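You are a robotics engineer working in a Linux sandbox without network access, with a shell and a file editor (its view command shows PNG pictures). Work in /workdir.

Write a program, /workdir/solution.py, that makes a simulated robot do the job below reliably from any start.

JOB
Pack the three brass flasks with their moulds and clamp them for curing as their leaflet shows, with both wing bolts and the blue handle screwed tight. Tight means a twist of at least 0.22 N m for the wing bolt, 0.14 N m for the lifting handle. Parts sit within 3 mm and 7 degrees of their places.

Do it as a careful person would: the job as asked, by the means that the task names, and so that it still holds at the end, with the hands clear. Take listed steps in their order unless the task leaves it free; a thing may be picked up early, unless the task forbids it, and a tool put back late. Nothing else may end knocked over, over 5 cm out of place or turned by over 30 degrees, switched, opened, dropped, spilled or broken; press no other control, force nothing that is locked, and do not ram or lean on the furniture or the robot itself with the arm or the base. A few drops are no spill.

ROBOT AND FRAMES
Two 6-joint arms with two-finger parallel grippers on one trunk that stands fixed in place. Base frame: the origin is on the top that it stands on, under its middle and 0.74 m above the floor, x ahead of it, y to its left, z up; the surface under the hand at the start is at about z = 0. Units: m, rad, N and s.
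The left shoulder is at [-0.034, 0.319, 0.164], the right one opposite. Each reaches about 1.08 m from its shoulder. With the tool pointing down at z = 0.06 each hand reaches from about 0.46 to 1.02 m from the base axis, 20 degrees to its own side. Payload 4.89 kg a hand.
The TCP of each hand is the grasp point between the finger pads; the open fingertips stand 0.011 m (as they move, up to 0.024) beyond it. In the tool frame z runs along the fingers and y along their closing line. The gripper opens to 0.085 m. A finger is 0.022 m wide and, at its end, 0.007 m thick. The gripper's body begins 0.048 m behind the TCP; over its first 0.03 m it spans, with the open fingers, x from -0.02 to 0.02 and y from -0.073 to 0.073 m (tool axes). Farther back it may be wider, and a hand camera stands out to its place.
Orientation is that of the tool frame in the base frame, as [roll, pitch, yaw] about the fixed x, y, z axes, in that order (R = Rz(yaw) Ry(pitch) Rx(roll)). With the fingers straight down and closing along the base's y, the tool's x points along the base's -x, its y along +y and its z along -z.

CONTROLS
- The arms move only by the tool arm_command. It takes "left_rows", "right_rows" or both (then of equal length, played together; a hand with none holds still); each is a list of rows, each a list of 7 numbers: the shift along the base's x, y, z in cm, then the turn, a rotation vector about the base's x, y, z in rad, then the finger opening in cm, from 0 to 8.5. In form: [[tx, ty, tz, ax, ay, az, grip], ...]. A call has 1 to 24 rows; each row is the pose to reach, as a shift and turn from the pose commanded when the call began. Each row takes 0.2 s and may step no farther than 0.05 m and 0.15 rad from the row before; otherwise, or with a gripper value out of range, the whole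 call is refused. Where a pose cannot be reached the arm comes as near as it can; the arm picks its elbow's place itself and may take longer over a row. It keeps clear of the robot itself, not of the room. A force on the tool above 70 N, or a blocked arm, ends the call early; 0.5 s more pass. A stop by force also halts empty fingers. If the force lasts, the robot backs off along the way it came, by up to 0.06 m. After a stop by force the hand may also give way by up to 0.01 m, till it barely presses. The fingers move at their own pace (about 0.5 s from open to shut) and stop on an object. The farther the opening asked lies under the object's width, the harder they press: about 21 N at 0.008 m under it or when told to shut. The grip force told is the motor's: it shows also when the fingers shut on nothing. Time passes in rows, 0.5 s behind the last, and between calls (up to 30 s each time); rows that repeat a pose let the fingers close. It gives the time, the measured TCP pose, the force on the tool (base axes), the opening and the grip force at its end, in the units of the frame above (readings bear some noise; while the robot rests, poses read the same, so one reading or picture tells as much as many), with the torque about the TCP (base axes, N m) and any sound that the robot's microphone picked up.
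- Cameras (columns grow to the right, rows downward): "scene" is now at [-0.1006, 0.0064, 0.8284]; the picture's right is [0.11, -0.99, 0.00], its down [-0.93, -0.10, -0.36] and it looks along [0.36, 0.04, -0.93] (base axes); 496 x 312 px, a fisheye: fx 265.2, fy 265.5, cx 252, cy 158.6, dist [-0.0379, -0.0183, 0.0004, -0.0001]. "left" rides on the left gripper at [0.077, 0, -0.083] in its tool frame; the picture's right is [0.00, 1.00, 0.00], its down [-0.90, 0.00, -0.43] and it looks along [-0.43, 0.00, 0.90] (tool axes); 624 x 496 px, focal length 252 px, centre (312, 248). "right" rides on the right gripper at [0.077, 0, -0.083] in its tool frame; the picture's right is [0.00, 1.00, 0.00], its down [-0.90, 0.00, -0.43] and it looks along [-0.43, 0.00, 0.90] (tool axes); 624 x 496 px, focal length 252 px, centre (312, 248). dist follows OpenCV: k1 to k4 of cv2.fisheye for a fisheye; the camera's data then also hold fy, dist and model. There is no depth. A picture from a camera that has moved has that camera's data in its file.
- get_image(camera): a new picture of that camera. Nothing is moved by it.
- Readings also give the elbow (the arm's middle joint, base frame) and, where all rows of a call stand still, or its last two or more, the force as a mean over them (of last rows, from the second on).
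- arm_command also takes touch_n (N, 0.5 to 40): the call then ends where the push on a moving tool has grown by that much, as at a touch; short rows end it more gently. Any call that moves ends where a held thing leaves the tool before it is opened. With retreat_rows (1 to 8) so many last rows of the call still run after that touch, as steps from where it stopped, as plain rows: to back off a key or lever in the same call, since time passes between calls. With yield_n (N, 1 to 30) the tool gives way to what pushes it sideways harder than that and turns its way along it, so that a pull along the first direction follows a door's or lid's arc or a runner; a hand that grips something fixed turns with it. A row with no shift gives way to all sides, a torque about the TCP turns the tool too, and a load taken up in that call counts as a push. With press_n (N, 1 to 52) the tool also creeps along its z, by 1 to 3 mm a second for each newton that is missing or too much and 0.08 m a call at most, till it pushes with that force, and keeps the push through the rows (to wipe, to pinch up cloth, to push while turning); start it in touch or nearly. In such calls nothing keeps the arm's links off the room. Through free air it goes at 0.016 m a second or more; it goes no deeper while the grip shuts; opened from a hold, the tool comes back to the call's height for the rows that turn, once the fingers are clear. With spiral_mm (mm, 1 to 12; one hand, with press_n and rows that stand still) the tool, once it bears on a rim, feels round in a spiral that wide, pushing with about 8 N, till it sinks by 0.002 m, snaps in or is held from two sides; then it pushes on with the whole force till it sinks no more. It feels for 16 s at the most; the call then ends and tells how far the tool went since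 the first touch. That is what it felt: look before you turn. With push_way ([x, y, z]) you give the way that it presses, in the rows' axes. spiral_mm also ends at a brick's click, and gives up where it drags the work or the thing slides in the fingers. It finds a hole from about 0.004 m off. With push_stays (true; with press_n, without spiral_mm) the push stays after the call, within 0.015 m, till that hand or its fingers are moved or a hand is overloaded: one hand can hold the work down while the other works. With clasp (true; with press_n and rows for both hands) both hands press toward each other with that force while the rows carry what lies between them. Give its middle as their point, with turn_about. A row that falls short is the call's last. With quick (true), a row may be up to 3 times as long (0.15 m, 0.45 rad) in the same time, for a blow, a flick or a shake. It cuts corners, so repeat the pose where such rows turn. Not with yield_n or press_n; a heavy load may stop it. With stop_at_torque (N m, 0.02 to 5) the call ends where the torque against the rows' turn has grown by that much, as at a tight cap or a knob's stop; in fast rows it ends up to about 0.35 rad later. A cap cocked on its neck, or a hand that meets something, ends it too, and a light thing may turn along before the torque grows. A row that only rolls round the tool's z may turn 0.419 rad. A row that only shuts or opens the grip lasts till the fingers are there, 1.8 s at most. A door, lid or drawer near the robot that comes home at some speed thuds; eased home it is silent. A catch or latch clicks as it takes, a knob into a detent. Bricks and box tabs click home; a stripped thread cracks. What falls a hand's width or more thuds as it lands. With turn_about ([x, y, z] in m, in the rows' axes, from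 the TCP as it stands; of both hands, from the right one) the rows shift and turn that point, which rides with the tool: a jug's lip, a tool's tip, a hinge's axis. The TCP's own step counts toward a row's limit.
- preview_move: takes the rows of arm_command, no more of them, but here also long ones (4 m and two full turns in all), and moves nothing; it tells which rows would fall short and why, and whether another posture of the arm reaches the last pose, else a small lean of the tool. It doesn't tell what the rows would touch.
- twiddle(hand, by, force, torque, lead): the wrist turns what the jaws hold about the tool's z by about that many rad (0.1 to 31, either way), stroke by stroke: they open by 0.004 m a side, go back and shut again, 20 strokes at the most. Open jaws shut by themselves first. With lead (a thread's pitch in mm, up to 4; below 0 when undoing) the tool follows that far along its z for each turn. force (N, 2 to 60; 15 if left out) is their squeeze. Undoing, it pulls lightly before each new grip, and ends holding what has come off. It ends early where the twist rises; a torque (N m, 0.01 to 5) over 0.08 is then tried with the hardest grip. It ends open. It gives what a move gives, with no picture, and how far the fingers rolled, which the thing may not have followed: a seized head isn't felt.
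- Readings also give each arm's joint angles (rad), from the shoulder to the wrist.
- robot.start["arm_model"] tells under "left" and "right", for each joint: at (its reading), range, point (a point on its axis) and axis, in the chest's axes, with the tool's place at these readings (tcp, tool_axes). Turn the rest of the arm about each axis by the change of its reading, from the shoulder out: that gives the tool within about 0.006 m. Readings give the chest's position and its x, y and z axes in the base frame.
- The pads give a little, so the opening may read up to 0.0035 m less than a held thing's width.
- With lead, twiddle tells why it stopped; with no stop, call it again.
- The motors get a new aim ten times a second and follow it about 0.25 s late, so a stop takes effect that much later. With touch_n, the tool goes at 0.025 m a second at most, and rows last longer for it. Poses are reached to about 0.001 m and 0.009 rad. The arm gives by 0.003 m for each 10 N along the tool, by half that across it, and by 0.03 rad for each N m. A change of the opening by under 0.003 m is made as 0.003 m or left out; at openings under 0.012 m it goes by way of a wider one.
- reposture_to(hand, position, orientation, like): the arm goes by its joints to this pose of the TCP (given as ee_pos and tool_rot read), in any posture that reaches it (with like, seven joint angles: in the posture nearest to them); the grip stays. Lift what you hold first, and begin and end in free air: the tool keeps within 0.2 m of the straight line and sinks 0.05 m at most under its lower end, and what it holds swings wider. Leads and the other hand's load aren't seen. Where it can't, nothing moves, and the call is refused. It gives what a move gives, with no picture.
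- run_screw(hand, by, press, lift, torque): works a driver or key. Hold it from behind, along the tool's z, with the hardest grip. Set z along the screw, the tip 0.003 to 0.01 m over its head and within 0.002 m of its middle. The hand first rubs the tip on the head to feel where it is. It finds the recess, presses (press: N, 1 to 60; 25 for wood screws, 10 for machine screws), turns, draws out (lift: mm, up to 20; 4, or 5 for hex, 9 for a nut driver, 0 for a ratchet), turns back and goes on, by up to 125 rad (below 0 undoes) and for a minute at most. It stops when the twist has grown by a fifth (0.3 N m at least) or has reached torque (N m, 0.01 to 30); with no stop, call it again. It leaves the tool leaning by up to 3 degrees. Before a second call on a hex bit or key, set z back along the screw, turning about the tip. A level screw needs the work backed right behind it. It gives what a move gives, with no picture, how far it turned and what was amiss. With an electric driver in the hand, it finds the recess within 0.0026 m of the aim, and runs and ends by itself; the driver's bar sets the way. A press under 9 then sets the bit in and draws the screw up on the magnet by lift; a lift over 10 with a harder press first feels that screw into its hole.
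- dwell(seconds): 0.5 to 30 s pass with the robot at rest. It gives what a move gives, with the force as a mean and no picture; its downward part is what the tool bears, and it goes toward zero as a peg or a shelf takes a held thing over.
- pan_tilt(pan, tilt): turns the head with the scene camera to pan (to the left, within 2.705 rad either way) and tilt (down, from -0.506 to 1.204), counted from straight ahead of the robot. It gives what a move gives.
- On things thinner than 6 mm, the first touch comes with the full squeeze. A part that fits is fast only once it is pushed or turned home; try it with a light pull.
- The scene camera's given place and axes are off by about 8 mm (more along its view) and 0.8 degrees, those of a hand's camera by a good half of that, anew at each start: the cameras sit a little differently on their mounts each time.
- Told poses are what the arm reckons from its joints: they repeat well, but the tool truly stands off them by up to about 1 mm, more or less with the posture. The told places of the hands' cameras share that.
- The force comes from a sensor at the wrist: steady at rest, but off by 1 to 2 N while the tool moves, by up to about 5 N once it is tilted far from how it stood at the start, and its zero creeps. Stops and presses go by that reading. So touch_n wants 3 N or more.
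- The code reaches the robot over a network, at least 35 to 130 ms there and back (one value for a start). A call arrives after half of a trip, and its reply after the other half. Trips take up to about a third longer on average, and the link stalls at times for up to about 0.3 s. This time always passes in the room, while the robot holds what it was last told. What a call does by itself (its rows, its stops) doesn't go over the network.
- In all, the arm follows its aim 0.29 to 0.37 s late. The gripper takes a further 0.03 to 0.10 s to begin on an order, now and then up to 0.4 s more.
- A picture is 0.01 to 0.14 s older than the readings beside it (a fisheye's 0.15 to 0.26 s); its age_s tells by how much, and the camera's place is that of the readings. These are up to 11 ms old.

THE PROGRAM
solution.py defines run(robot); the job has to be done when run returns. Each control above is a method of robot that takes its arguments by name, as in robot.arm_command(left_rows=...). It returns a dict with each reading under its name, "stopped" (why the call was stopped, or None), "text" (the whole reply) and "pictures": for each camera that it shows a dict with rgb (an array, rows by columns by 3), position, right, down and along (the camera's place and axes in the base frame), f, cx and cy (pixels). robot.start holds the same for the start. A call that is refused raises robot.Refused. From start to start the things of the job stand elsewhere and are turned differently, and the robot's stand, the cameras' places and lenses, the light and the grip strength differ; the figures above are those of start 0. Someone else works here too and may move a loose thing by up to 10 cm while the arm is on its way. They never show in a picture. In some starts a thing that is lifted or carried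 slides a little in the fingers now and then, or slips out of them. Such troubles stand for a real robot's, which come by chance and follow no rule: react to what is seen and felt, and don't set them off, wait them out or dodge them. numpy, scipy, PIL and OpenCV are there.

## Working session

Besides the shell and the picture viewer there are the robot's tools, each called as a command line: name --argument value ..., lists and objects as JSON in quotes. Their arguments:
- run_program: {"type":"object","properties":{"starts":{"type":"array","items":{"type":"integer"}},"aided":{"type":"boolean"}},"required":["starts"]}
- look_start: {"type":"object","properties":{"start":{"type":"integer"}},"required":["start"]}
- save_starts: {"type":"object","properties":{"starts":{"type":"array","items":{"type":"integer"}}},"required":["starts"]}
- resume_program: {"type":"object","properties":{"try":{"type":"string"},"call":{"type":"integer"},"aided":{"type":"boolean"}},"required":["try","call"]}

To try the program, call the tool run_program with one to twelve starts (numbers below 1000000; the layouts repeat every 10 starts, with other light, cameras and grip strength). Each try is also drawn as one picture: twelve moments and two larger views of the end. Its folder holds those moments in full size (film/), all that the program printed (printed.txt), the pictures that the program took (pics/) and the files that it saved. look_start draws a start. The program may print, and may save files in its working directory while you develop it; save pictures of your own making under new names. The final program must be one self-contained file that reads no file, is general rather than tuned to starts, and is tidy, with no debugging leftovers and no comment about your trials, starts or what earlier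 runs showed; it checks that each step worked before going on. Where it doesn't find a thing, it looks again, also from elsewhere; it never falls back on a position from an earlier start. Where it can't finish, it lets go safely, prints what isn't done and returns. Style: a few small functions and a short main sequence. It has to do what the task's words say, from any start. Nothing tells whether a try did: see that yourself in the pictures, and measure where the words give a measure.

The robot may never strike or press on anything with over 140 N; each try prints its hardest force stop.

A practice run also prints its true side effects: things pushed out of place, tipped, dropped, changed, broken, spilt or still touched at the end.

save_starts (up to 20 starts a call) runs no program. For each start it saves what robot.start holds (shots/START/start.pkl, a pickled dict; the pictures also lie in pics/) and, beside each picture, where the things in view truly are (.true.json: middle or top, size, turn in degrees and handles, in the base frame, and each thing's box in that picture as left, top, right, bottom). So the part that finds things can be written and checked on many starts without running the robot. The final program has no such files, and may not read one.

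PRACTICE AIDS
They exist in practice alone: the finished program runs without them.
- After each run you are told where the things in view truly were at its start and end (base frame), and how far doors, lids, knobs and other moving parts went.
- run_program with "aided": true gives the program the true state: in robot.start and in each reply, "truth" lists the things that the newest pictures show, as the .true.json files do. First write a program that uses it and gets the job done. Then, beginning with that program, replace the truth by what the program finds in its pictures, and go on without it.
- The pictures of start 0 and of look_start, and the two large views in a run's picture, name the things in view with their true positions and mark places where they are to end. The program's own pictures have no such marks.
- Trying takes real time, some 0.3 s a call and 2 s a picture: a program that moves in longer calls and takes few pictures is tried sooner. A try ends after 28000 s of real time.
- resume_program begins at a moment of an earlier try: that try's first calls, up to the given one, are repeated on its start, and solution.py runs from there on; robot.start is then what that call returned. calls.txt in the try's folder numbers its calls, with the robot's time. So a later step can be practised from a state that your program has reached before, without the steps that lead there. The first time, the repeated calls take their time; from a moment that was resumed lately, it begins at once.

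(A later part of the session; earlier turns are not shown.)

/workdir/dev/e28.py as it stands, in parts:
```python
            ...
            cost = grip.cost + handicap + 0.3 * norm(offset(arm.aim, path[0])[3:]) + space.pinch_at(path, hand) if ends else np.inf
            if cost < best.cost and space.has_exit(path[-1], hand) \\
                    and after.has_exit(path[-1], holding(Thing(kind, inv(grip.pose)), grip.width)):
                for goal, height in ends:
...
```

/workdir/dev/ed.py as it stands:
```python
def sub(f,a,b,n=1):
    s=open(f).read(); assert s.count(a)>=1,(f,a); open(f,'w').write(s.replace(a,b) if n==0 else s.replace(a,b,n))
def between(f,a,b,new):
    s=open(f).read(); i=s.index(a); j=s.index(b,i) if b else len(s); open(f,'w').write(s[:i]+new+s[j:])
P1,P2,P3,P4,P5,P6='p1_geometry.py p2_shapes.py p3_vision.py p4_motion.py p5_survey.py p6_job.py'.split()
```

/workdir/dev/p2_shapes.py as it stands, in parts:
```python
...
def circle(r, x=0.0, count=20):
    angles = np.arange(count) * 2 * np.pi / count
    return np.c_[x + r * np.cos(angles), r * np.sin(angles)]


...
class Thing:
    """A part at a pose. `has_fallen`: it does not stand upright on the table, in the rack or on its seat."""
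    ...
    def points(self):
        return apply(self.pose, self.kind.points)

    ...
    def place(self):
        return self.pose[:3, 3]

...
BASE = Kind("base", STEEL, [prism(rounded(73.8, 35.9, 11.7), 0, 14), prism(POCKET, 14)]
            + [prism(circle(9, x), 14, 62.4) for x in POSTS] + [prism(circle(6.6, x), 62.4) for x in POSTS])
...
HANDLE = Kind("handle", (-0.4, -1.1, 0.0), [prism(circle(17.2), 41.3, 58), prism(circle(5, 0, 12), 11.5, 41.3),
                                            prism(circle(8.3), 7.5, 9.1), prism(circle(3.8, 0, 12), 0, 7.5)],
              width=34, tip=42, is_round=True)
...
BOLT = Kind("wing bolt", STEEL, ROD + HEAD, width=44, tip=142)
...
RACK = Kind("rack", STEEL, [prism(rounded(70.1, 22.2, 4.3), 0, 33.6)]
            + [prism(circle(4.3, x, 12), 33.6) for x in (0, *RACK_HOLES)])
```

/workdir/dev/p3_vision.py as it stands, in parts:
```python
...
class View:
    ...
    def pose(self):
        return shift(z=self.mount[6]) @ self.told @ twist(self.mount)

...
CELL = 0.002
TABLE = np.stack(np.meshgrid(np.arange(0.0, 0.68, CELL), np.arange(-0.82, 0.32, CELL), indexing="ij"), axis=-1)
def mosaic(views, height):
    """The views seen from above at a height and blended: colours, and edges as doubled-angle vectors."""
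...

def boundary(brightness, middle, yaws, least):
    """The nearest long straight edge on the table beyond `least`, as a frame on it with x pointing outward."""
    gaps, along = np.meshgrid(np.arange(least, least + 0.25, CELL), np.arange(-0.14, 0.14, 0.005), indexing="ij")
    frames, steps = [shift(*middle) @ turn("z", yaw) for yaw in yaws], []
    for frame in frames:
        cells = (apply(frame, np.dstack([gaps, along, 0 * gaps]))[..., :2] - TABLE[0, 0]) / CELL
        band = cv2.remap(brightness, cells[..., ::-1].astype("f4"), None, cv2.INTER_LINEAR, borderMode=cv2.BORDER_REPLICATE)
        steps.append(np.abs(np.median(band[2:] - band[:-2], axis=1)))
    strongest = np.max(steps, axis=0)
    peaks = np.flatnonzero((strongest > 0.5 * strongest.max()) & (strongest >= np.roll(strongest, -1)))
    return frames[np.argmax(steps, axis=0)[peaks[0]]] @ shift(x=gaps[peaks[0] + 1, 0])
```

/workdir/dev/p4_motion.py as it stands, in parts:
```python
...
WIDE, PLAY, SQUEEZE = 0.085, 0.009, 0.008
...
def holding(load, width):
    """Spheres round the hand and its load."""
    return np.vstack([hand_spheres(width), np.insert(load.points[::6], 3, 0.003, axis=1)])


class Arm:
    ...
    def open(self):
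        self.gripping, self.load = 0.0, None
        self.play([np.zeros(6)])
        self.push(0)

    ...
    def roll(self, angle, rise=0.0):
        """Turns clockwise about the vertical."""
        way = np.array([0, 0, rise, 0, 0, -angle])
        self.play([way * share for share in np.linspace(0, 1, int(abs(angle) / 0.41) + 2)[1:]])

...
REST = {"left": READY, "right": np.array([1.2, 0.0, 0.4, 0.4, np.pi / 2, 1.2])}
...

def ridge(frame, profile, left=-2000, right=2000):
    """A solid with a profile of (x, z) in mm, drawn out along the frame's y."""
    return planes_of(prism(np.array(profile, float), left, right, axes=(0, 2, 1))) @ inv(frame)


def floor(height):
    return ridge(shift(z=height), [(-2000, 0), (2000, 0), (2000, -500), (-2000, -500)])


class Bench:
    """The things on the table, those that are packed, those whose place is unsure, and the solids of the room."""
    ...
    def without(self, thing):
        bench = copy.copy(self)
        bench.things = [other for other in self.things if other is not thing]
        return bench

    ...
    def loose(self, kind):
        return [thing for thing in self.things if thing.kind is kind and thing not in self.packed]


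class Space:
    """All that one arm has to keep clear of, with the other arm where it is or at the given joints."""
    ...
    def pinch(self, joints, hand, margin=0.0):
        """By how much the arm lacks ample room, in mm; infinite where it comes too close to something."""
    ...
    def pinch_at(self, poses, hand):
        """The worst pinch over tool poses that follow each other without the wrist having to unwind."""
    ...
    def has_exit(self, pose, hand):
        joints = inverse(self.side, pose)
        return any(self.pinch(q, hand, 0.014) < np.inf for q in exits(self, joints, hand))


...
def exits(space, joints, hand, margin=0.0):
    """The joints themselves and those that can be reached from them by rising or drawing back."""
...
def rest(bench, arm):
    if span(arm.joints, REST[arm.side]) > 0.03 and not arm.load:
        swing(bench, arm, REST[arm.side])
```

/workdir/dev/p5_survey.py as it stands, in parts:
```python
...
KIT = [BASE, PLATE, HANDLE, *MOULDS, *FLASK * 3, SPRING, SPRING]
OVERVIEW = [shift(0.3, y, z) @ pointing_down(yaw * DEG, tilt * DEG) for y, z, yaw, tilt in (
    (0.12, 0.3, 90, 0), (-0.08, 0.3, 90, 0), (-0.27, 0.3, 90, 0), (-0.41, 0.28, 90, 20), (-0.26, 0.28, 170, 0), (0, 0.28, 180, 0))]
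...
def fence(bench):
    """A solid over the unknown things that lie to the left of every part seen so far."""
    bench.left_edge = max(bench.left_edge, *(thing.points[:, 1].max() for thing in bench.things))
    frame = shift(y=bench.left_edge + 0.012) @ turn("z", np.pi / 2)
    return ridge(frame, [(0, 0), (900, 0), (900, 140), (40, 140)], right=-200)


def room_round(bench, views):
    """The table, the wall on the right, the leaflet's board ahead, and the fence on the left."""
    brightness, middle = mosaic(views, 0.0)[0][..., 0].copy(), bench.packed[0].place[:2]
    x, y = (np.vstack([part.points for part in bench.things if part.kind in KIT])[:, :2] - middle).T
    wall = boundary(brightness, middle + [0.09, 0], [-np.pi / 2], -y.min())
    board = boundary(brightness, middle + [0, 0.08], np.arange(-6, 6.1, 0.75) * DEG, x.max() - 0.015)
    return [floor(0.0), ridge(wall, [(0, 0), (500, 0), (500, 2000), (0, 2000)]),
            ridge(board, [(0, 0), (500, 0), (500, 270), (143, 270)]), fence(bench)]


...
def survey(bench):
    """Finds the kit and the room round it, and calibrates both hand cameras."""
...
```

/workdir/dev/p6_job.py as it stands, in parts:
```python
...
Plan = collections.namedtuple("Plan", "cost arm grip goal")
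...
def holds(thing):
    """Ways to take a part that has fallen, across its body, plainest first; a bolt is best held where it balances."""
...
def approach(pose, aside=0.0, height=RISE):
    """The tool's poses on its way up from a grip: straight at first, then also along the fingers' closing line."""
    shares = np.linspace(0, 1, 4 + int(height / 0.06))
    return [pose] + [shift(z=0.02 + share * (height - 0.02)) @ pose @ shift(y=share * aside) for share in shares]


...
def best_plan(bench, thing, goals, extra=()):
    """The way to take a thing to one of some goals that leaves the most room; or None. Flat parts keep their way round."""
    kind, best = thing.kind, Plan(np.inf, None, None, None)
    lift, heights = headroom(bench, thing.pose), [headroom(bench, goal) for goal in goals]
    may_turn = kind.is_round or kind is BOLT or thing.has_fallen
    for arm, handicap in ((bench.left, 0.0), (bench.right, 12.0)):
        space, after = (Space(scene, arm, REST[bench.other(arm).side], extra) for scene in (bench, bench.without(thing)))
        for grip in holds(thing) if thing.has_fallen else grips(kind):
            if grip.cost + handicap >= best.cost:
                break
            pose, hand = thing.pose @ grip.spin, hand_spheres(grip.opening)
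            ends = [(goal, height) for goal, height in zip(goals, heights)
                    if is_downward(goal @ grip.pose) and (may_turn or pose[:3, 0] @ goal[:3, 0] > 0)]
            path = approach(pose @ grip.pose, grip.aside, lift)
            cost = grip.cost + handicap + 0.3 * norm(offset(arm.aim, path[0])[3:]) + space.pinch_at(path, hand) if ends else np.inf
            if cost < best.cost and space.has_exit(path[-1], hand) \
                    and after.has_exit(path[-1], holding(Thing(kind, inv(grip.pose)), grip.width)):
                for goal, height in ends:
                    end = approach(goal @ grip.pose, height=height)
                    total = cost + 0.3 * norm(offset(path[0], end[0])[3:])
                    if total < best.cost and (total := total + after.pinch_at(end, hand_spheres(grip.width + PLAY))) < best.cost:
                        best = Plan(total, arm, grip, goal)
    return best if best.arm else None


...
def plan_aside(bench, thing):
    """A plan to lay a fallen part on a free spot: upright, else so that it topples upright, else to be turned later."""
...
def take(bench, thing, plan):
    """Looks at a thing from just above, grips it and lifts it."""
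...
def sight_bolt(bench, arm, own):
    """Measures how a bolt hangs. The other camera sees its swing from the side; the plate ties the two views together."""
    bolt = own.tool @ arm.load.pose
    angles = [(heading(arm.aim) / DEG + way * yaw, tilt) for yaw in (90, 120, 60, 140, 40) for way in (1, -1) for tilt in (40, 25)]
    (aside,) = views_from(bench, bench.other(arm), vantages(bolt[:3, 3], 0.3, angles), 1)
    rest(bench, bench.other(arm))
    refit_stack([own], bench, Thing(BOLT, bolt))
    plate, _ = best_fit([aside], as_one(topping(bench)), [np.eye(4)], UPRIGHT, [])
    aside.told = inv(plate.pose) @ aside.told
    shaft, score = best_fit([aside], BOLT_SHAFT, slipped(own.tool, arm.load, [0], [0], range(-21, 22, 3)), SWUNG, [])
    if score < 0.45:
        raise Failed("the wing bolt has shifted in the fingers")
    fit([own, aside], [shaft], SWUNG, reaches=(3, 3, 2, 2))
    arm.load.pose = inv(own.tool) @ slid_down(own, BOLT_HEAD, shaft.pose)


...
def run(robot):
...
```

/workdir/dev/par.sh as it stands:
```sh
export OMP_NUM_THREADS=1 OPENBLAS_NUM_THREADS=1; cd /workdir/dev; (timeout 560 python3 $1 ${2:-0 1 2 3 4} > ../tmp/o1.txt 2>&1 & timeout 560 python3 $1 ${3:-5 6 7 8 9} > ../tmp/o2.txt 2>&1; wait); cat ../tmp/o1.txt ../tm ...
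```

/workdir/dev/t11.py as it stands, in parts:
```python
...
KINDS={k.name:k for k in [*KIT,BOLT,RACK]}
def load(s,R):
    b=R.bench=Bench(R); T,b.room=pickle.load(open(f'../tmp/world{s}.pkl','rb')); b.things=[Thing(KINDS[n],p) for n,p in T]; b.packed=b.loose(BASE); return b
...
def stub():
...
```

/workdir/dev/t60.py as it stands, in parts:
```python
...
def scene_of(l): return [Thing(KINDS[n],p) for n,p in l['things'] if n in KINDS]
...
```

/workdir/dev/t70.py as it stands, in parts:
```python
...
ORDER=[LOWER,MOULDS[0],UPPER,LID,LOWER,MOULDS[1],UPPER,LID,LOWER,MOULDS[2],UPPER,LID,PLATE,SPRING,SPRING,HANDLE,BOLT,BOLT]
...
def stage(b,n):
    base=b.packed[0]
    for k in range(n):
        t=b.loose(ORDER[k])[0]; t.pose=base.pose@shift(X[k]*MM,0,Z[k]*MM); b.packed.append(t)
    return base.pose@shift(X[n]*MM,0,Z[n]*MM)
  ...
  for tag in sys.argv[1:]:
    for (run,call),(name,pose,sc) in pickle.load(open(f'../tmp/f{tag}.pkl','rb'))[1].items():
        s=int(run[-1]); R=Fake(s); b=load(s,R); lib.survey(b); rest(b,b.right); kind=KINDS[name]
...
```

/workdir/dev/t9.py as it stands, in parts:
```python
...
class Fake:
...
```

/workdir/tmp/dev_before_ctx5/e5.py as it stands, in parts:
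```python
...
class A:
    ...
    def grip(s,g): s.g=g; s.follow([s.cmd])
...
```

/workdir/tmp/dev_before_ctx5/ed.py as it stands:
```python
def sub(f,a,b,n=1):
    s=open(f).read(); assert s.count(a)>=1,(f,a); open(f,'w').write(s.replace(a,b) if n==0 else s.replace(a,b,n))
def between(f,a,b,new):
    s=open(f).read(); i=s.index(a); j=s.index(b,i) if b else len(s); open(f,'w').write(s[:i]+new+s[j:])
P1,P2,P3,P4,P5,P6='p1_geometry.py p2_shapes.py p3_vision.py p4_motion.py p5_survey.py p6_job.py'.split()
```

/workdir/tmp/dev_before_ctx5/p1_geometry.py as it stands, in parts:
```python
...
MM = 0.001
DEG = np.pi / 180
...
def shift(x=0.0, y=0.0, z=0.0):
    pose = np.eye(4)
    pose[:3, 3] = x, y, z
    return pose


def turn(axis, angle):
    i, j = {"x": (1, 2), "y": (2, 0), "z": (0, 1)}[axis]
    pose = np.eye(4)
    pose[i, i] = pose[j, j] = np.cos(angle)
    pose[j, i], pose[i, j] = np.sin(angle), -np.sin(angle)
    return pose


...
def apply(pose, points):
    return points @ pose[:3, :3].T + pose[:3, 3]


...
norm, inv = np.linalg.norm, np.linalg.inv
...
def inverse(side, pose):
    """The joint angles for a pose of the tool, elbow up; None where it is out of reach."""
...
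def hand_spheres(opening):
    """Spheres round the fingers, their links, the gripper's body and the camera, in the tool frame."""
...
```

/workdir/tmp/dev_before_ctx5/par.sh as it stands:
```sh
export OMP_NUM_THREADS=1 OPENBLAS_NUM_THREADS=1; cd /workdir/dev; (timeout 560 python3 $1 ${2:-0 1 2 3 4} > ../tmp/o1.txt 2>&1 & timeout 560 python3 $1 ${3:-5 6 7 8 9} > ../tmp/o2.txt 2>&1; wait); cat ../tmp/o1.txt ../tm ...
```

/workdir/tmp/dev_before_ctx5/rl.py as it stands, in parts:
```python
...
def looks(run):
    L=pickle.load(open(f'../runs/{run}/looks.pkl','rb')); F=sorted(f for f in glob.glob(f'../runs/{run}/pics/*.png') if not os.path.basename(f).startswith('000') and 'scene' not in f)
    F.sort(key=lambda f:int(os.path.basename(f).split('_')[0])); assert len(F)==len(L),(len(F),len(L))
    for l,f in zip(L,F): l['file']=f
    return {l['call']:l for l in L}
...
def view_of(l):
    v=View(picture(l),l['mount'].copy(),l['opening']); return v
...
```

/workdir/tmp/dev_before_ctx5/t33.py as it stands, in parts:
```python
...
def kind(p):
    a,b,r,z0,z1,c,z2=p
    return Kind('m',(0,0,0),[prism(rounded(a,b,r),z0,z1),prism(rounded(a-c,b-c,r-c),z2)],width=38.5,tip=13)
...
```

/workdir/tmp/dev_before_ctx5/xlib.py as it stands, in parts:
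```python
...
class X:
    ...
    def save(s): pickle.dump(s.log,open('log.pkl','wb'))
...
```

```bash
cd /workdir/dev; cat > t72.py <<'EOF'
from t70 import *
stub()
def case(tag,run,nm,k=0):
    (r,call),(name,pose,sc)=[x for x in pickle.load(open(f'../tmp/f{tag}.pkl','rb'))[1].items() if x[0][0].endswith(run) and x[1][0]==nm][k]
    s=int(run[-1]); R=Fake(s); b=load(s,R); lib.survey(b); rest(b,b.right); kind=KINDS[name]; b.left_edge=max(t.points[:,1].max() for t in b.things)
    n=ORDER.index(kind); seat=stage(b,n); b.things.remove(sorted(b.loose(kind),key=lambda t:norm(t.place-pose[:3,3]))[0])
    b.things=[t for t in b.things if t in b.packed or t.kind in(RACK,BOLT,HANDLE) or any(m==t.kind.name and norm(q[:3,3]-t.place)<.01 for m,q in sc)]
    t=Thing(kind,pose,True); b.things.append(t); b.room[-1]=fence(b); print([(int(k),x.kind.name[:4],(x.place*1000).round().tolist()) for k,x in zip(4+np.cumsum([0]+[len(x.solids) for x in b.things]),b.things)]); return b,t,seat
b,t,seat=case('34','34','yellow mould'); p=plan_aside(b,t); take(b,t,p); a=p.arm; sp=Space(b,a); g=approach(p.goal@inv(a.load.pose))[-1]; print(g); why(sp,inverse(a.side,g),a.hand)
far=Space(b,a,extra=[floor(.028)])
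for q0 in (a.joints,inverse(a.side,g)): print(q0,[far.pinch(np.array(q),a.hand,.004) for q in exits(sp,q0,a.hand,-.003)])
b,t,seat=case('89','38','wing bolt'); a=b.left; sp=Space(b,a,REST['right']); af=Space(b.without(t),a,REST['right']); print(t.pose)
ok=[g for g in holds(t) if sp.pinch_at(approach(t.pose@g.spin@g.pose),hand_spheres(g.opening))<np.inf]
for g in ok[:3]:
    P=approach(t.pose@g.spin@g.pose)[-1]; h=holding(Thing(BOLT,inv(g.pose)),g.width); print(sp.has_exit(P,hand_spheres(g.opening)),af.has_exit(P,h)); why(af,inverse('left',P),h); why(af,inverse('left',shift(z=.04)@P),h)
b,t,seat=case('34','34','lid'); print(t.pose)
EOF
python3 t72.py
```

```text
[(4, 'spri', [460.0, 133.0, 0.0]), (5, 'lowe', [256.0, -157.0, 11.0]), (9, 'base', [256.0, -157.0, 0.0]), (12, 'lowe', [160.0, -100.0, -0.0]), (16, 'lid', [261.0, -457.0, -0.0]), (18, 'lowe', [363.0, 5.0, -0.0]), (22, 'uppe', [459.0, -120.0, 0.0]), (23, 'uppe', [333.0, -313.0, -0.0]), (24, 'pink', [166.0, 80.0, 0.0]), (25, 'uppe', [183.0, -313.0, 0.0]), (26, 'lid', [482.0, -229.0, -0.0]), (28, 'pres', [383.0, -153.0, -0.0]), (32, 'hand', [444.0, -410.0, 27.0]), (36, 'rack', [444.0, -409.0, 0.0]), (37, 'wing', [412.0, -368.0, 4.0]), (41, 'wing', [475.0, -450.0, 4.0]), (45, 'yell', [426.0, -40.0, 28.0])]
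[[-0.0065 -0.9999 -0.0125  0.0963]
 [-0.4598  0.014  -0.8879 -0.296 ]
 [ 0.888   0.     -0.4599  0.0966]
 [ 0.      0.      0.      1.    ]]
solid 1 sphere 180 of 168 [ 0.0536 -0.411   0.589   0.06  ] 2.13 | spheres 2.27 [ 0.0995 -0.0652  0.2162  0.042 ] [0.     0.     0.1559 0.038 ] | self -0.93
[0.9245 0.4341 1.9768 2.3248 2.4073 1.7784] [0.0, 0.0, 0.0, 0.0, 0.0, 0.0, 0.0, 0.0, 0.0, 0.0, 0.0]
[ 1.0516  0.0108  2.4119  1.3863  2.0151 -0.2491] [inf, 0.0, 0.0, 0.0, 0.0]
[(4, 'spri', [313.0, -98.0, 155.0]), (5, 'lowe', [312.0, -158.0, 11.0]), (9, 'spri', [311.0, -218.0, 155.0]), (10, 'lowe', [312.0, -158.0, 54.0]), (14, 'uppe', [312.0, -158.0, 30.0]), (15, 'lowe', [312.0, -158.0, 97.0]), (19, 'uppe', [312.0, -158.0, 73.0]), (20, 'blue', [312.0, -158.0, 61.0]), (21, 'lid', [312.0, -158.0, 45.0]), (23, 'uppe', [312.0, -158.0, 116.0]), (24, 'base', [312.0, -158.0, 0.0]), (27, 'pink', [312.0, -158.0, 104.0]), (28, 'pres', [312.0, -158.0, 140.0]), (32, 'lid', [312.0, -158.0, 88.0]), (34, 'lid', [312.0, -158.0, 131.0]), (36, 'yell', [312.0, -158.0, 18.0]), (37, 'hand', [312.0, -158.0, 152.0]), (41, 'rack', [487.0, -368.0, 0.0]), (42, 'wing', [477.0, -418.0, 4.0]), (46, 'wing', [436.0, -230.0, 3.0])]
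[[ 0.2772  0.4697  0.8382  0.4356]
 [ 0.3114  0.7814 -0.5408 -0.2303]
 [-0.9089  0.411   0.0703  0.0032]
 [ 0.      0.      0.      1.    ]]
True False
solid 2 sphere 221 of 259 [ 0.5697 -0.3066  0.0662  0.003 ] 0.00 | spheres 3.83 [0.0962 0.1754 0.3069 0.05  ] [-0.045   0.      0.2635  0.038 ] | self 7.05
solid 0 sphere 259 of 259 [0.0304 0.3931 0.164  0.062 ] 2.65 | spheres 3.85 [0.0942 0.1776 0.311  0.05  ] [-0.045   0.      0.2635  0.038 ] | self 7.08
True False
solid 2 sphere 221 of 259 [ 0.5697 -0.3066  0.0662  0.003 ] 0.00 | spheres 3.87 [0.1584 0.0817 0.445  0.06  ] [-0.075   0.      0.3353  0.038 ] | self 6.82
solid 0 sphere 259 of 259 [0.03   0.3935 0.164  0.062 ] 2.65 | spheres 3.89 [0.1521 0.0887 0.4554 0.06  ] [-0.09    0.      0.3712  0.038 ] | self 6.89
True False
solid 2 sphere 219 of 259 [ 0.575  -0.2956  0.0719  0.003 ] 0.00 | spheres 3.87 [0.1584 0.0817 0.445  0.06  ] [-0.075   0.      0.3353  0.038 ] | self 6.82
solid 0 sphere 259 of 259 [0.03   0.3935 0.164  0.062 ] 2.65 | spheres 3.89 [0.1521 0.0887 0.4554 0.06  ] [-0.09    0.      0.3712  0.038 ] | self 6.89
[(4, 'spri', [444.0, -35.0, 0.0]), (5, 'spri', [460.0, 133.0, 0.0]), (6, 'lowe', [256.0, -157.0, 11.0]), (10, 'base', [256.0, -157.0, 0.0]), (13, 'lowe', [160.0, -100.0, -0.0]), (17, 'lid', [261.0, -457.0, -0.0]), (19, 'lowe', [363.0, 5.0, -0.0]), (23, 'uppe', [256.0, -157.0, 30.0]), (24, 'uppe', [333.0, -313.0, -0.0]), (25, 'pink', [166.0, 80.0, 0.0]), (26, 'uppe', [183.0, -313.0, 0.0]), (27, 'lid', [482.0, -229.0, -0.0]), (29, 'pres', [383.0, -153.0, -0.0]), (33, 'yell', [256.0, -157.0, 18.0]), (34, 'hand', [444.0, -410.0, 27.0]), (38, 'rack', [444.0, -409.0, 0.0]), (39, 'wing', [412.0, -368.0, 4.0]), (43, 'wing', [475.0, -450.0, 4.0]), (47, 'lid', [308.0, -374.0, 13.0])]
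[[ 0.671  -0.7414  0.0064  0.308 ]
 [-0.7413 -0.6707  0.0237 -0.3735]
 [-0.0133 -0.0207 -0.9997  0.0134]
 [ 0.      0.      0.      1.    ]]
```

```bash
cd /workdir/dev; cat > t73.py <<'EOF'
from t49 import *
ims=[]
for run in sorted(glob.glob('../runs/032*'))[:8]:
    run=os.path.basename(run); L=looks(run); K=sorted(L); m=L[K[12]]['mount'] if L[K[12]]['side']=='left' else L[K[10]]['mount']
    V=[view_of(dict(L[k],mount=m)) for k in K[:6]]; c=mosaic(V,0.)[0]
    im=np.clip(np.exp(np.dstack([c[...,0]+c[...,1]/2.4+c[...,2]/3.6,c[...,0]-c[...,2]/1.8,c[...,0]-c[...,1]/2.4+c[...,2]/3.6]))*135-12,0,255).astype('u1')[::-1,::-1].copy()
    for y in (-.6,-.4,-.2,0,.2): cv2.putText(im,str(y),(int((.32-y)/CELL)-10,12),0,.4,(255,0,0),1)
    ims.append(im[:240])
save(ims,cols=2)
EOF
python3 t73.py
```

```text
(no output)
```

View /workdir/tmp/v.png

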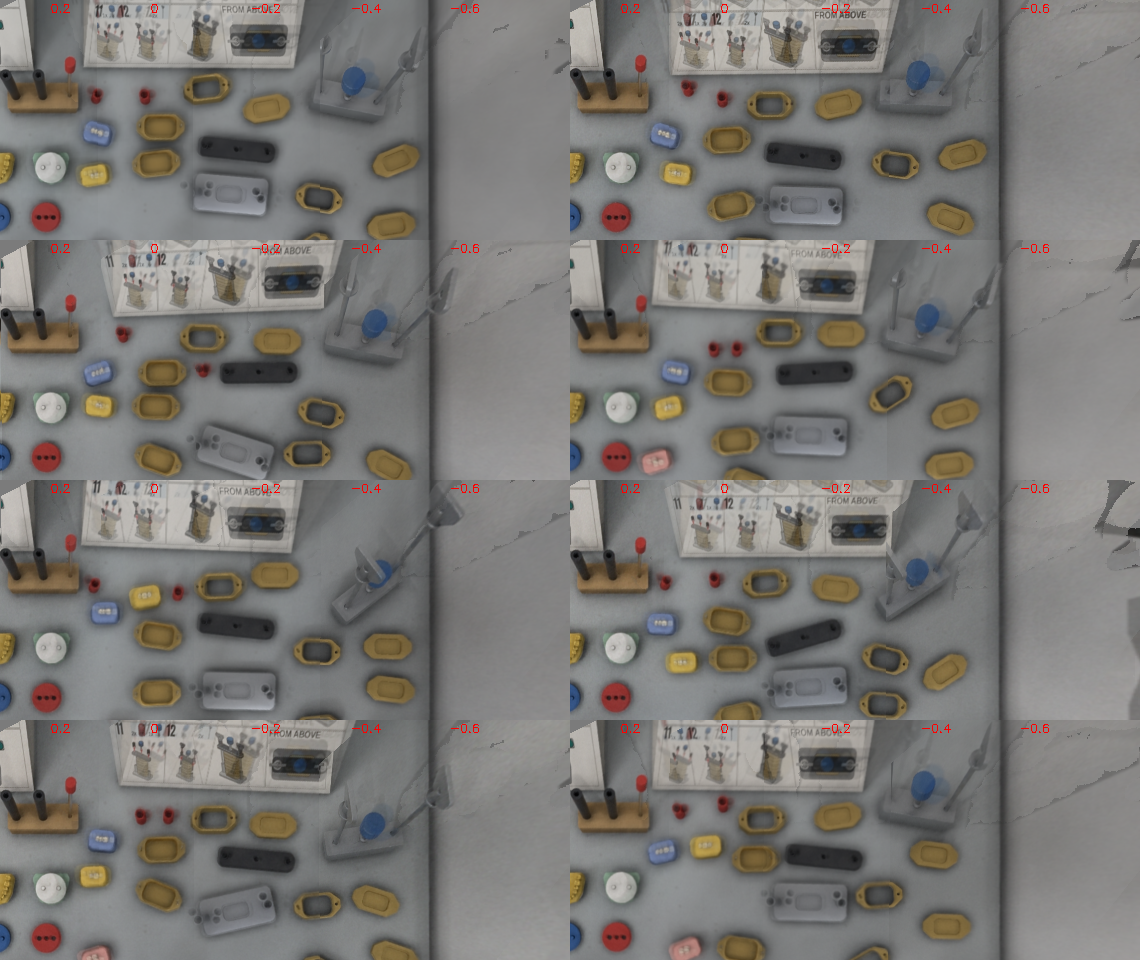

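```bash
cd /workdir/dev; cat > e33.py <<'EOF'
from ed import *
between(P3,'def boundary(',None,'''def steps_across(brightness, frame, gaps, along):
    """How the table's brightness changes along a frame's x, on a grid in that frame."""
    x, y = np.meshgrid(gaps, along, indexing="ij")
    cells = ((apply(frame, np.dstack([x, y, 0 * x]))[..., :2] - TABLE[0, 0]) / CELL).astype("f4")
    band = cv2.remap(brightness, cells[..., ::-1], None, cv2.INTER_LINEAR, borderMode=cv2.BORDER_REPLICATE)
    return band[2:] - band[:-2]


def boundary(brightness, middle, yaws, least):
    """The nearest long straight edge on the table beyond `least`, as a frame on it with x pointing outward."""
    gaps, along = np.arange(least, least + 0.25, CELL), np.arange(-0.14, 0.14, 0.005)
    frames = [shift(*middle) @ turn("z", yaw) for yaw in yaws]
    steps = [np.abs(np.median(steps_across(brightness, frame, gaps, along), axis=1)) for frame in frames]
    strongest = np.max(steps, axis=0)
    peaks = np.flatnonzero((strongest > 0.5 * strongest.max()) & (strongest >= np.roll(strongest, -1)))
    return frames[np.argmax(steps, axis=0)[peaks[0]]] @ shift(x=gaps[peaks[0] + 1])


def right_end(brightness, frame, length):
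    """The y in its frame at which an edge of some length begins that has something bright behind it."""
    along = np.arange(-length, length, CELL)
    steps = np.clip(steps_across(brightness, frame, (-0.006, 0, 0.006), along)[0], 0, 0.15)
    return along[np.convolve(steps, np.ones(round(length / CELL)), "valid").argmax()]
''')
sub(P4,'left=-2000, right=2000','low=-2000, high=2000'); sub(P4,'float), left, right,','float), low, high,')
sub(P5,'right=-200','high=-200')
sub(P5,'''    return [floor(0.0), ridge(wall''','''    end = right_end(brightness, board, BOARD_WIDTH) - 0.02
    return [floor(0.0), ridge(wall''')
sub(P5,'(143, 270)]), fence','(143, 270)], low=end / MM), fence')
sub(P5,'OVERVIEW = ','BOARD_WIDTH = 0.42\nOVERVIEW = ')
sub(P6,'''                    if total < best.cost and (total := total + after.pinch_at(end, hand_spheres(grip.width + PLAY))) < best.cost:
                        best = Plan(total, arm, grip, goal)''','''                    total += after.pinch_at(end, hand_spheres(grip.width + PLAY)) if total < best.cost else 0
                    if total < best.cost and after.has_exit(end[-1], loaded):
                        best = Plan(total, arm, grip, goal)''')
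sub(P6,'''            if cost < best.cost and space.has_exit(path[-1], hand) \\
                    and after.has_exit(path[-1], holding(Thing(kind, inv(grip.pose)), grip.width)):''','''            loaded = holding(Thing(kind, inv(grip.pose)), grip.width)
            if cost < best.cost and space.has_exit(path[-1], hand) and after.has_exit(path[-1], loaded):''')
EOF
python3 e33.py; cat > t73.py <<'EOF'
from t49 import *
ims=[]
for run in sorted(glob.glob('../runs/032*')+glob.glob('../runs/031*')):
    run=os.path.basename(run); L=looks(run); K=sorted(L); m=[L[k] for k in K[:12] if L[k]['side']=='left'][-1]['mount']
    V=[view_of(dict(L[k],mount=m)) for k in K[:6]]; c=mosaic(V,0.)[0]; b=Bench(Fake(0)); b.things=scene_of(L[K[8]]); b.packed=b.loose(BASE)
    B=c[...,0].copy(); mid=b.packed[0].place[:2]; x=(np.vstack([p.points for p in b.things if p.kind in KIT])[:,:2]-mid)[:,0]
    fr=boundary(B,mid+[0,.08],np.arange(-6,6.1,.75)*DEG,x.max()-.015); e=right_end(B,fr,.42)
    im=np.clip(np.exp(c[...,:1].repeat(3,2))*135-12,0,255).astype('u1')
    for y in (e,e+.42): p=(apply(fr,np.array([0,y,0]))[:2]-TABLE[0,0])/CELL; cv2.circle(im,(int(p[1]),int(p[0])),3,(255,0,0),-1)
    ims.append(im[::-1,::-1][30:130,30:500])
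save(ims,cols=3)
EOF
python3 t73.py
```

```text
(no output)
```

View /workdir/tmp/v.png

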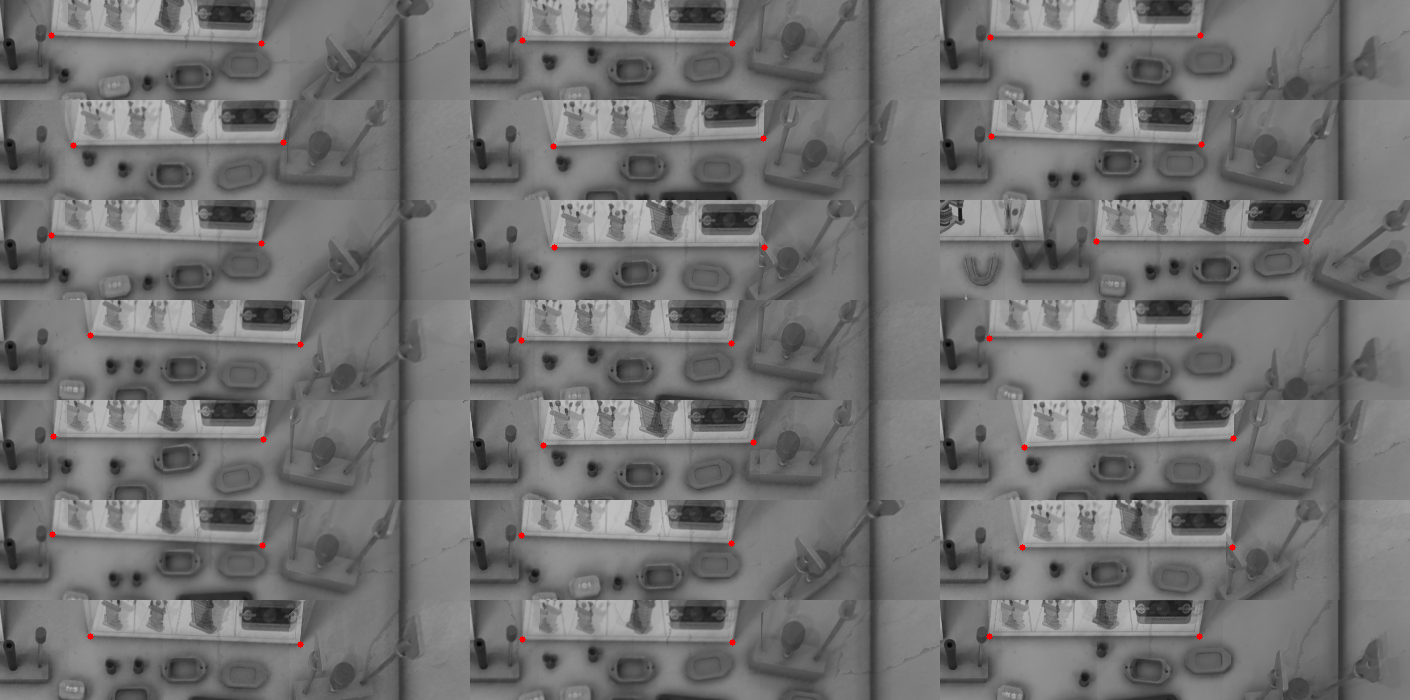

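```bash
cd /workdir/dev; bash par.sh t9.py | cut -c1-90; bash par.sh t11.py
```

```text
 0 20 mount [-1.9  0.3  5.8  4.1  2.4 -1.2  1.4] err 1.2/2.2 wall,board,others [0.0, 0.0, 

 1 20 mount [ 0.1 -2.1 -2.6 -4.  -1.5  1.   2.3] err 0.8/1.8 wall,board,others [0.0, 0.0, 

 2 20 mount [-2.3  2.1 -5.  -0.3 -1.   0.5  0.8] err 0.9/1.6 wall,board,others [0.0, 0.0, 

 3 20 mount [ -2.5   2.3   5.2  -3.8  10.6 -10.5   1.6] err 1.4/2.1 wall,board,others [0.0

 4 20 mount [ 3.  -3.8 11.  -1.3 -7.4  1.6  1.7] err 1.5/2.0 wall,board,others [0.0, 0.0, 

 5 20 mount [ 1.6  1.5  5.3 -9.  -0.8 -3.6  1.5] err 1.1/1.8 wall,board,others [0.0, 0.0, 

 6 20 mount [-0.5  2.2 -5.5 -0.4 -5.2  3.3  1.8] err 1.2/2.8 wall,board,others [0.0, 0.0, 

 7 20 mount [-1.2 -3.  -2.2 -3.1  4.6 10.   1.1] err 1.2/2.4 wall,board,others [0.0, 0.0, 

 8 20 mount [ 1.6  4.4 -3.7  0.8  2.9 -1.5  0.4] err 1.1/1.9 wall,board,others [0.0, 0.0, 

 9 20 mount [ 3.7 -3.3 -1.3 -0.7  4.8 -1.   1.8] err 1.0/1.9 wall,board,others [0.0, 0.0, 
0 ok t 458 cpu 27 rv4 low yel upp-32x-12 lid+16x-12(12) low blu upp lid+8 low pin-8 upp lid pre-48 spr spr han+8(7) turn:l sv180,120,60 win side-90 win+24 side-90 turn:l turn:l turn:l
1 ok t 422 cpu 23 rv4 low yel-8 upp lid+8 low blu upp lid+8 low pin upp lid pre+24 spr spr han(3) turn:l sv180,120,60 win side-90 win+24 side-90 turn:l turn:l turn:l
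2 ok t 419 cpu 25 rv4 low+8^ yel upp lid-32 low blu upp lid+16 low pin upp lid pre spr spr han+8(7) turn:l sv180,120,60 win+8 side-90 win+32 side-90 turn:l turn:l turn:l
Looking again: the lid had to be slid out of a cramped place.
3 ok t 438 cpu 41 rv4 low yel-8 upp lid+8 low blu upp lid low pin upp DRAWl[0.045 0.026 0.   ] yaw7 tilt15 lid pre spr spr han+8(7) turn:l sv180,120,60 win side-90 win+24 side-120 turn:l turn:l turn:l
4 ok t 426 cpu 25 rv4 low yel upp+16 lid+16 low blu upp lid+8 low pin upp lid pre spr spr+8 han+8(6) turn:l sv180,120,60 win+8 side-90 win+24 side-120 turn:l turn:l turn:l
5 ok t 421 cpu 25 rv4 low yel upp lid+16 low blu upp lid low pin+32(4) upp lid pre-16 spr spr han turn:l sv180,120,60 win side-90 win+16 side-120 turn:l turn:l turn:l
Looking again: the upper half had to be slid out of a cramped place.
6 ok t 558 cpu 77 rv6 low yel upp-24 lidR low blu upp lidR-24 low pin DRAWr[0.052 0.    0.   ] yaw4 tilt30 upp+24(8) lid+8 pre spr+8 spr hanR(3) turn:l sv120,60,180 winR side+120 winR+24 side-60 turn:l turn:r turn:l
Looking again: the lid had to be slid out of a cramped place.
7 ok t 433 cpu 48 rv4 low-24 yel upp+8 lid low blu upp lid low pin upp DRAWl[0.045 0.026 0.   ] yaw40 tilt30 lid+8 pre+8 spr spr han+8(6) turn:l sv180,120,60 win side-90 win+24 side-120 turn:l turn:l turn:l
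8 ok t 437 cpu 26 rv7 low+16 yel upp lid+24x-12s(5) low blu upp lid low pin upp lid+8 pre-32 spr spr han+8(7) turn:l sv180,120,60 win side-90 win+24 side-120 turn:l turn:l turn:l
9 ok t 430 cpu 24 rv4 low+32x12 yel upp lid-40x-12(4) low blu upp lid low pin upp lid pre spr spr han+8(6) turn:l sv180,120,60 win side-90 win+24 side-90 turn:l turn:l turn:l
```

```bash
cd /workdir/dev; bash par.sh t70.py "012 34" "57 89" | grep -v "^room\|^solid\|^unreach" | grep "None\|FAIL\|no plan\|bolt\|handle"; cat t42.py t49.py | head -60
```

```text
31 handle tilt 179 [ 513. -259.   59.] | aside l c14 w34/43 t30>60 to 90 ; SEAT l c2 w34/47 t30>60 to 0 cpu 6
31 wing bolt tilt 93 [ 524. -197.   15.] | aside None ; holds 2520 spots 107 ; left 0 ; right 0 cpu 11
32 handle tilt 76 [ 641. -365.    6.] | aside None ; holds 1512 spots 225 ; left 0 ; right 0 cpu 7
33 handle tilt 107 [ 350. -274.   34.] | aside l c0 w34/47 t0>17 to 90 ; SEAT l c2 w34/47 t30>60 to 0 cpu 3
33 wing bolt tilt 86 [ 458. -288.    5.] | SEAT l c2 w8/21 t24>62 to 0 cpu 2
34 lid tilt 179 [ 308. -374.   13.] | aside None ; holds 1512 spots 11 ; left 0 ; right 0 cpu 8
34 yellow mould tilt 176 [426. -40.  28.] | aside r c24 w39/52 t48>63 to 70 ; FAIL the right arm finds no free way cpu 10
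34 handle tilt 100 [ 310. -362.   26.] | aside l c3 w34/47 t18>28 to 90 ; SEAT l c2 w34/47 t30>60 to 0 cpu 3
35 lid tilt 166 [ 272. -361.   23.] | aside None ; holds 1512 spots 14 ; left 0 ; right 0 cpu 9
35 handle tilt 179 [ 522. -341.   59.] | aside l c12 w34/47 t1>0 to 180 ; aside l c3 w34/47 t36>54 to 90 ; SEAT l c2 w34/47 t30>60 to 0 cpu 14
35 wing bolt tilt 86 [ 532. -389.    4.] | aside l c15 w8/17 t6>2 to 90 ; SEAT l c4 w8/21 t30>60 to 0 cpu 7
37 handle tilt 73 [ 356. -473.    4.] | aside l c15 w34/47 t30>13 to 90 ; SEAT l c2 w34/47 t30>60 to 0 cpu 5
37 wing bolt tilt 96 [ 285. -495.   24.] | aside None ; holds 2520 spots 97 ; left 0 ; right 0 cpu 7
38 handle tilt 1 [ 414. -309.    3.] | SEAT l c1 w34/47 t6>6 to 0 cpu 1
38 wing bolt tilt 86 [ 436. -230.    3.] | aside l c8 w8/17 t6>2 to 90 ; SEAT l c2 w8/21 t30>60 to 0 cpu 20
38 wing bolt tilt 71 [ 343. -381.    3.] | aside l c1 w8/21 t18>1 to 90 ; SEAT l c2 w8/21 t30>60 to 0 cpu 6
39 handle tilt 90 [ 351. -444.   17.] | aside None ; holds 1512 spots 206 ; left 0 ; right 0 cpu 8
39 wing bolt tilt 86 [ 383. -277.    4.] | aside l c11 w8/21 t0>4 to 90 ; SEAT l c2 w8/21 t30>60 to 0 cpu 7
from rl import *
def truth(l,t,key='spring'):
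    c=apply(t.pose,np.array([0,0,t.kind.points[:,2].max()/2])); T=[x for x in l['truth'] if key in x['name']]
    if not T: return ''
    x=min(T,key=lambda x:norm(np.array(x['centre'])-c)); return '%s t%s'%(((c-x['centre'])*1000).round(1),x['tilt'])
np.set_printoptions(precision=1,suppress=True,linewidth=200)
if __name__=='__main__':
  for run in sorted(glob.glob('../runs/026*'))+['../runs/027_start18'][:0]:
    run=os.path.basename(run); L=looks(run); ks=sorted(L)
    for i,c in enumerate(ks):
        l=L[c]
        if not(l['load'] and l['load'][0]=='spring' and not L[ks[i-1]]['load']): continue
        p=L[ks[i-1]]; v=view_of(p); sc=scene_of(p); t=min((t for t in sc if t.kind is SPRING),key=lambda t:norm(t.place-p['tool'][:3,3])); a=t.pose
        fit([v],[t],UPRIGHT,sc); s='table %.2f %s %s'%(support([v],t,sc),d6(a,t.pose)[:2],truth(p,t))
        v=view_of(l); h=held_of(l); a=h.pose; fit([v],[h],AS_GRIPPED); s+=' | grip %.2f x%.1f %s'%(support([v],h),(inv(a)@h.pose)[0,3]*1000,truth(l,h))
        h,sc_=best_fit([v],SPRING,[shift(z=-z*MM)@a for z in (0,4,8)],np.array([5e-5,5e-4,.004,.005,1e-4,.005]),[]); s+=' | slid %.2f z%.1f'%(sc_,(inv(a)@h.pose)[2,3]*1000)
        h,sc_=best_fit([v],SPRING,[shift(z=-z*MM)@a for z in (0,4,8)],np.array([4e-3,5e-4,.004,.005,1e-4,.005]),[]); s+=' | xz %.2f %s'%(sc_,(inv(a)@h.pose)[[0,2],3]*1000)
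        print(run[4:],c,s)
from t42 import *
import sys
def pairs(pat):
  for run in sorted(glob.glob('../runs/'+pat)):
    run=os.path.basename(run)
    try: L=looks(run)
    except Exception as e: continue
    ks=sorted(L)
    for i,c in enumerate(ks[:-1]):
        l=L[c]; n=L[ks[i+1]]
        if l['load'] and l['load'][0]=='wing bolt' and n['side']!=l['side']: yield run,c,l,n
class A: pass
def bench_of(l):
    b=A(); b.things=scene_of(l); b.packed=[b.things[k] for k in l['packed']]; return b
if __name__=='__main__':
  PL=np.array([5e-4,.004,.004,.1,.005,.005])
  for run,c,l,n in pairs('02[68]*'):
    own,aside=view_of(l),view_of(n); b=bench_of(l); load=Thing(BOLT,l['load'][1]); a=own.tool@load.pose
    cover=Thing(BOLT,a)
    try: refit_stack([own],b,cover)
    except Failed as e: print(run,c,e); continue
    stack=Thing(as_one(topping(b)),np.eye(4)); others=[t for t in b.packed if t not in topping(b)]+[cover]
    fit([aside],[stack],UPRIGHT,others); ss=support([aside],stack,others)
    mid=topping(b)[0].place; corr=(apply(stack.pose,mid)-mid)*1000
    aside.told=inv(stack.pose)@aside.told
    poses=slipped(own.tool,load,[0],(0,4,9),range(-21,22,3))
    t,s=best_fit([aside],BOLT,poses,SLIPPED,[]); h1=t.pose; 
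    fit([own,aside],[t],SLIPPED*[1,2,1,1,1,1],reaches=(3,3,2,2))
    R=own.tool[:3,:3]; f=lambda h: np.r_[R.T@d6(a,h)[:3],R.T@d6(a,h)[3:]]
    print(run[4:],c,'stack %.2f'%ss,corr[:2],'aside %.2f'%s,f(h1)[:5],'joint %.2f %.2f'%(support([own],t),support([aside],t)),f(t.pose)[:5],truth(n,t,'bolt'),'tilt %.1f'%(np.arccos(t.pose[2,2])/DEG))
```

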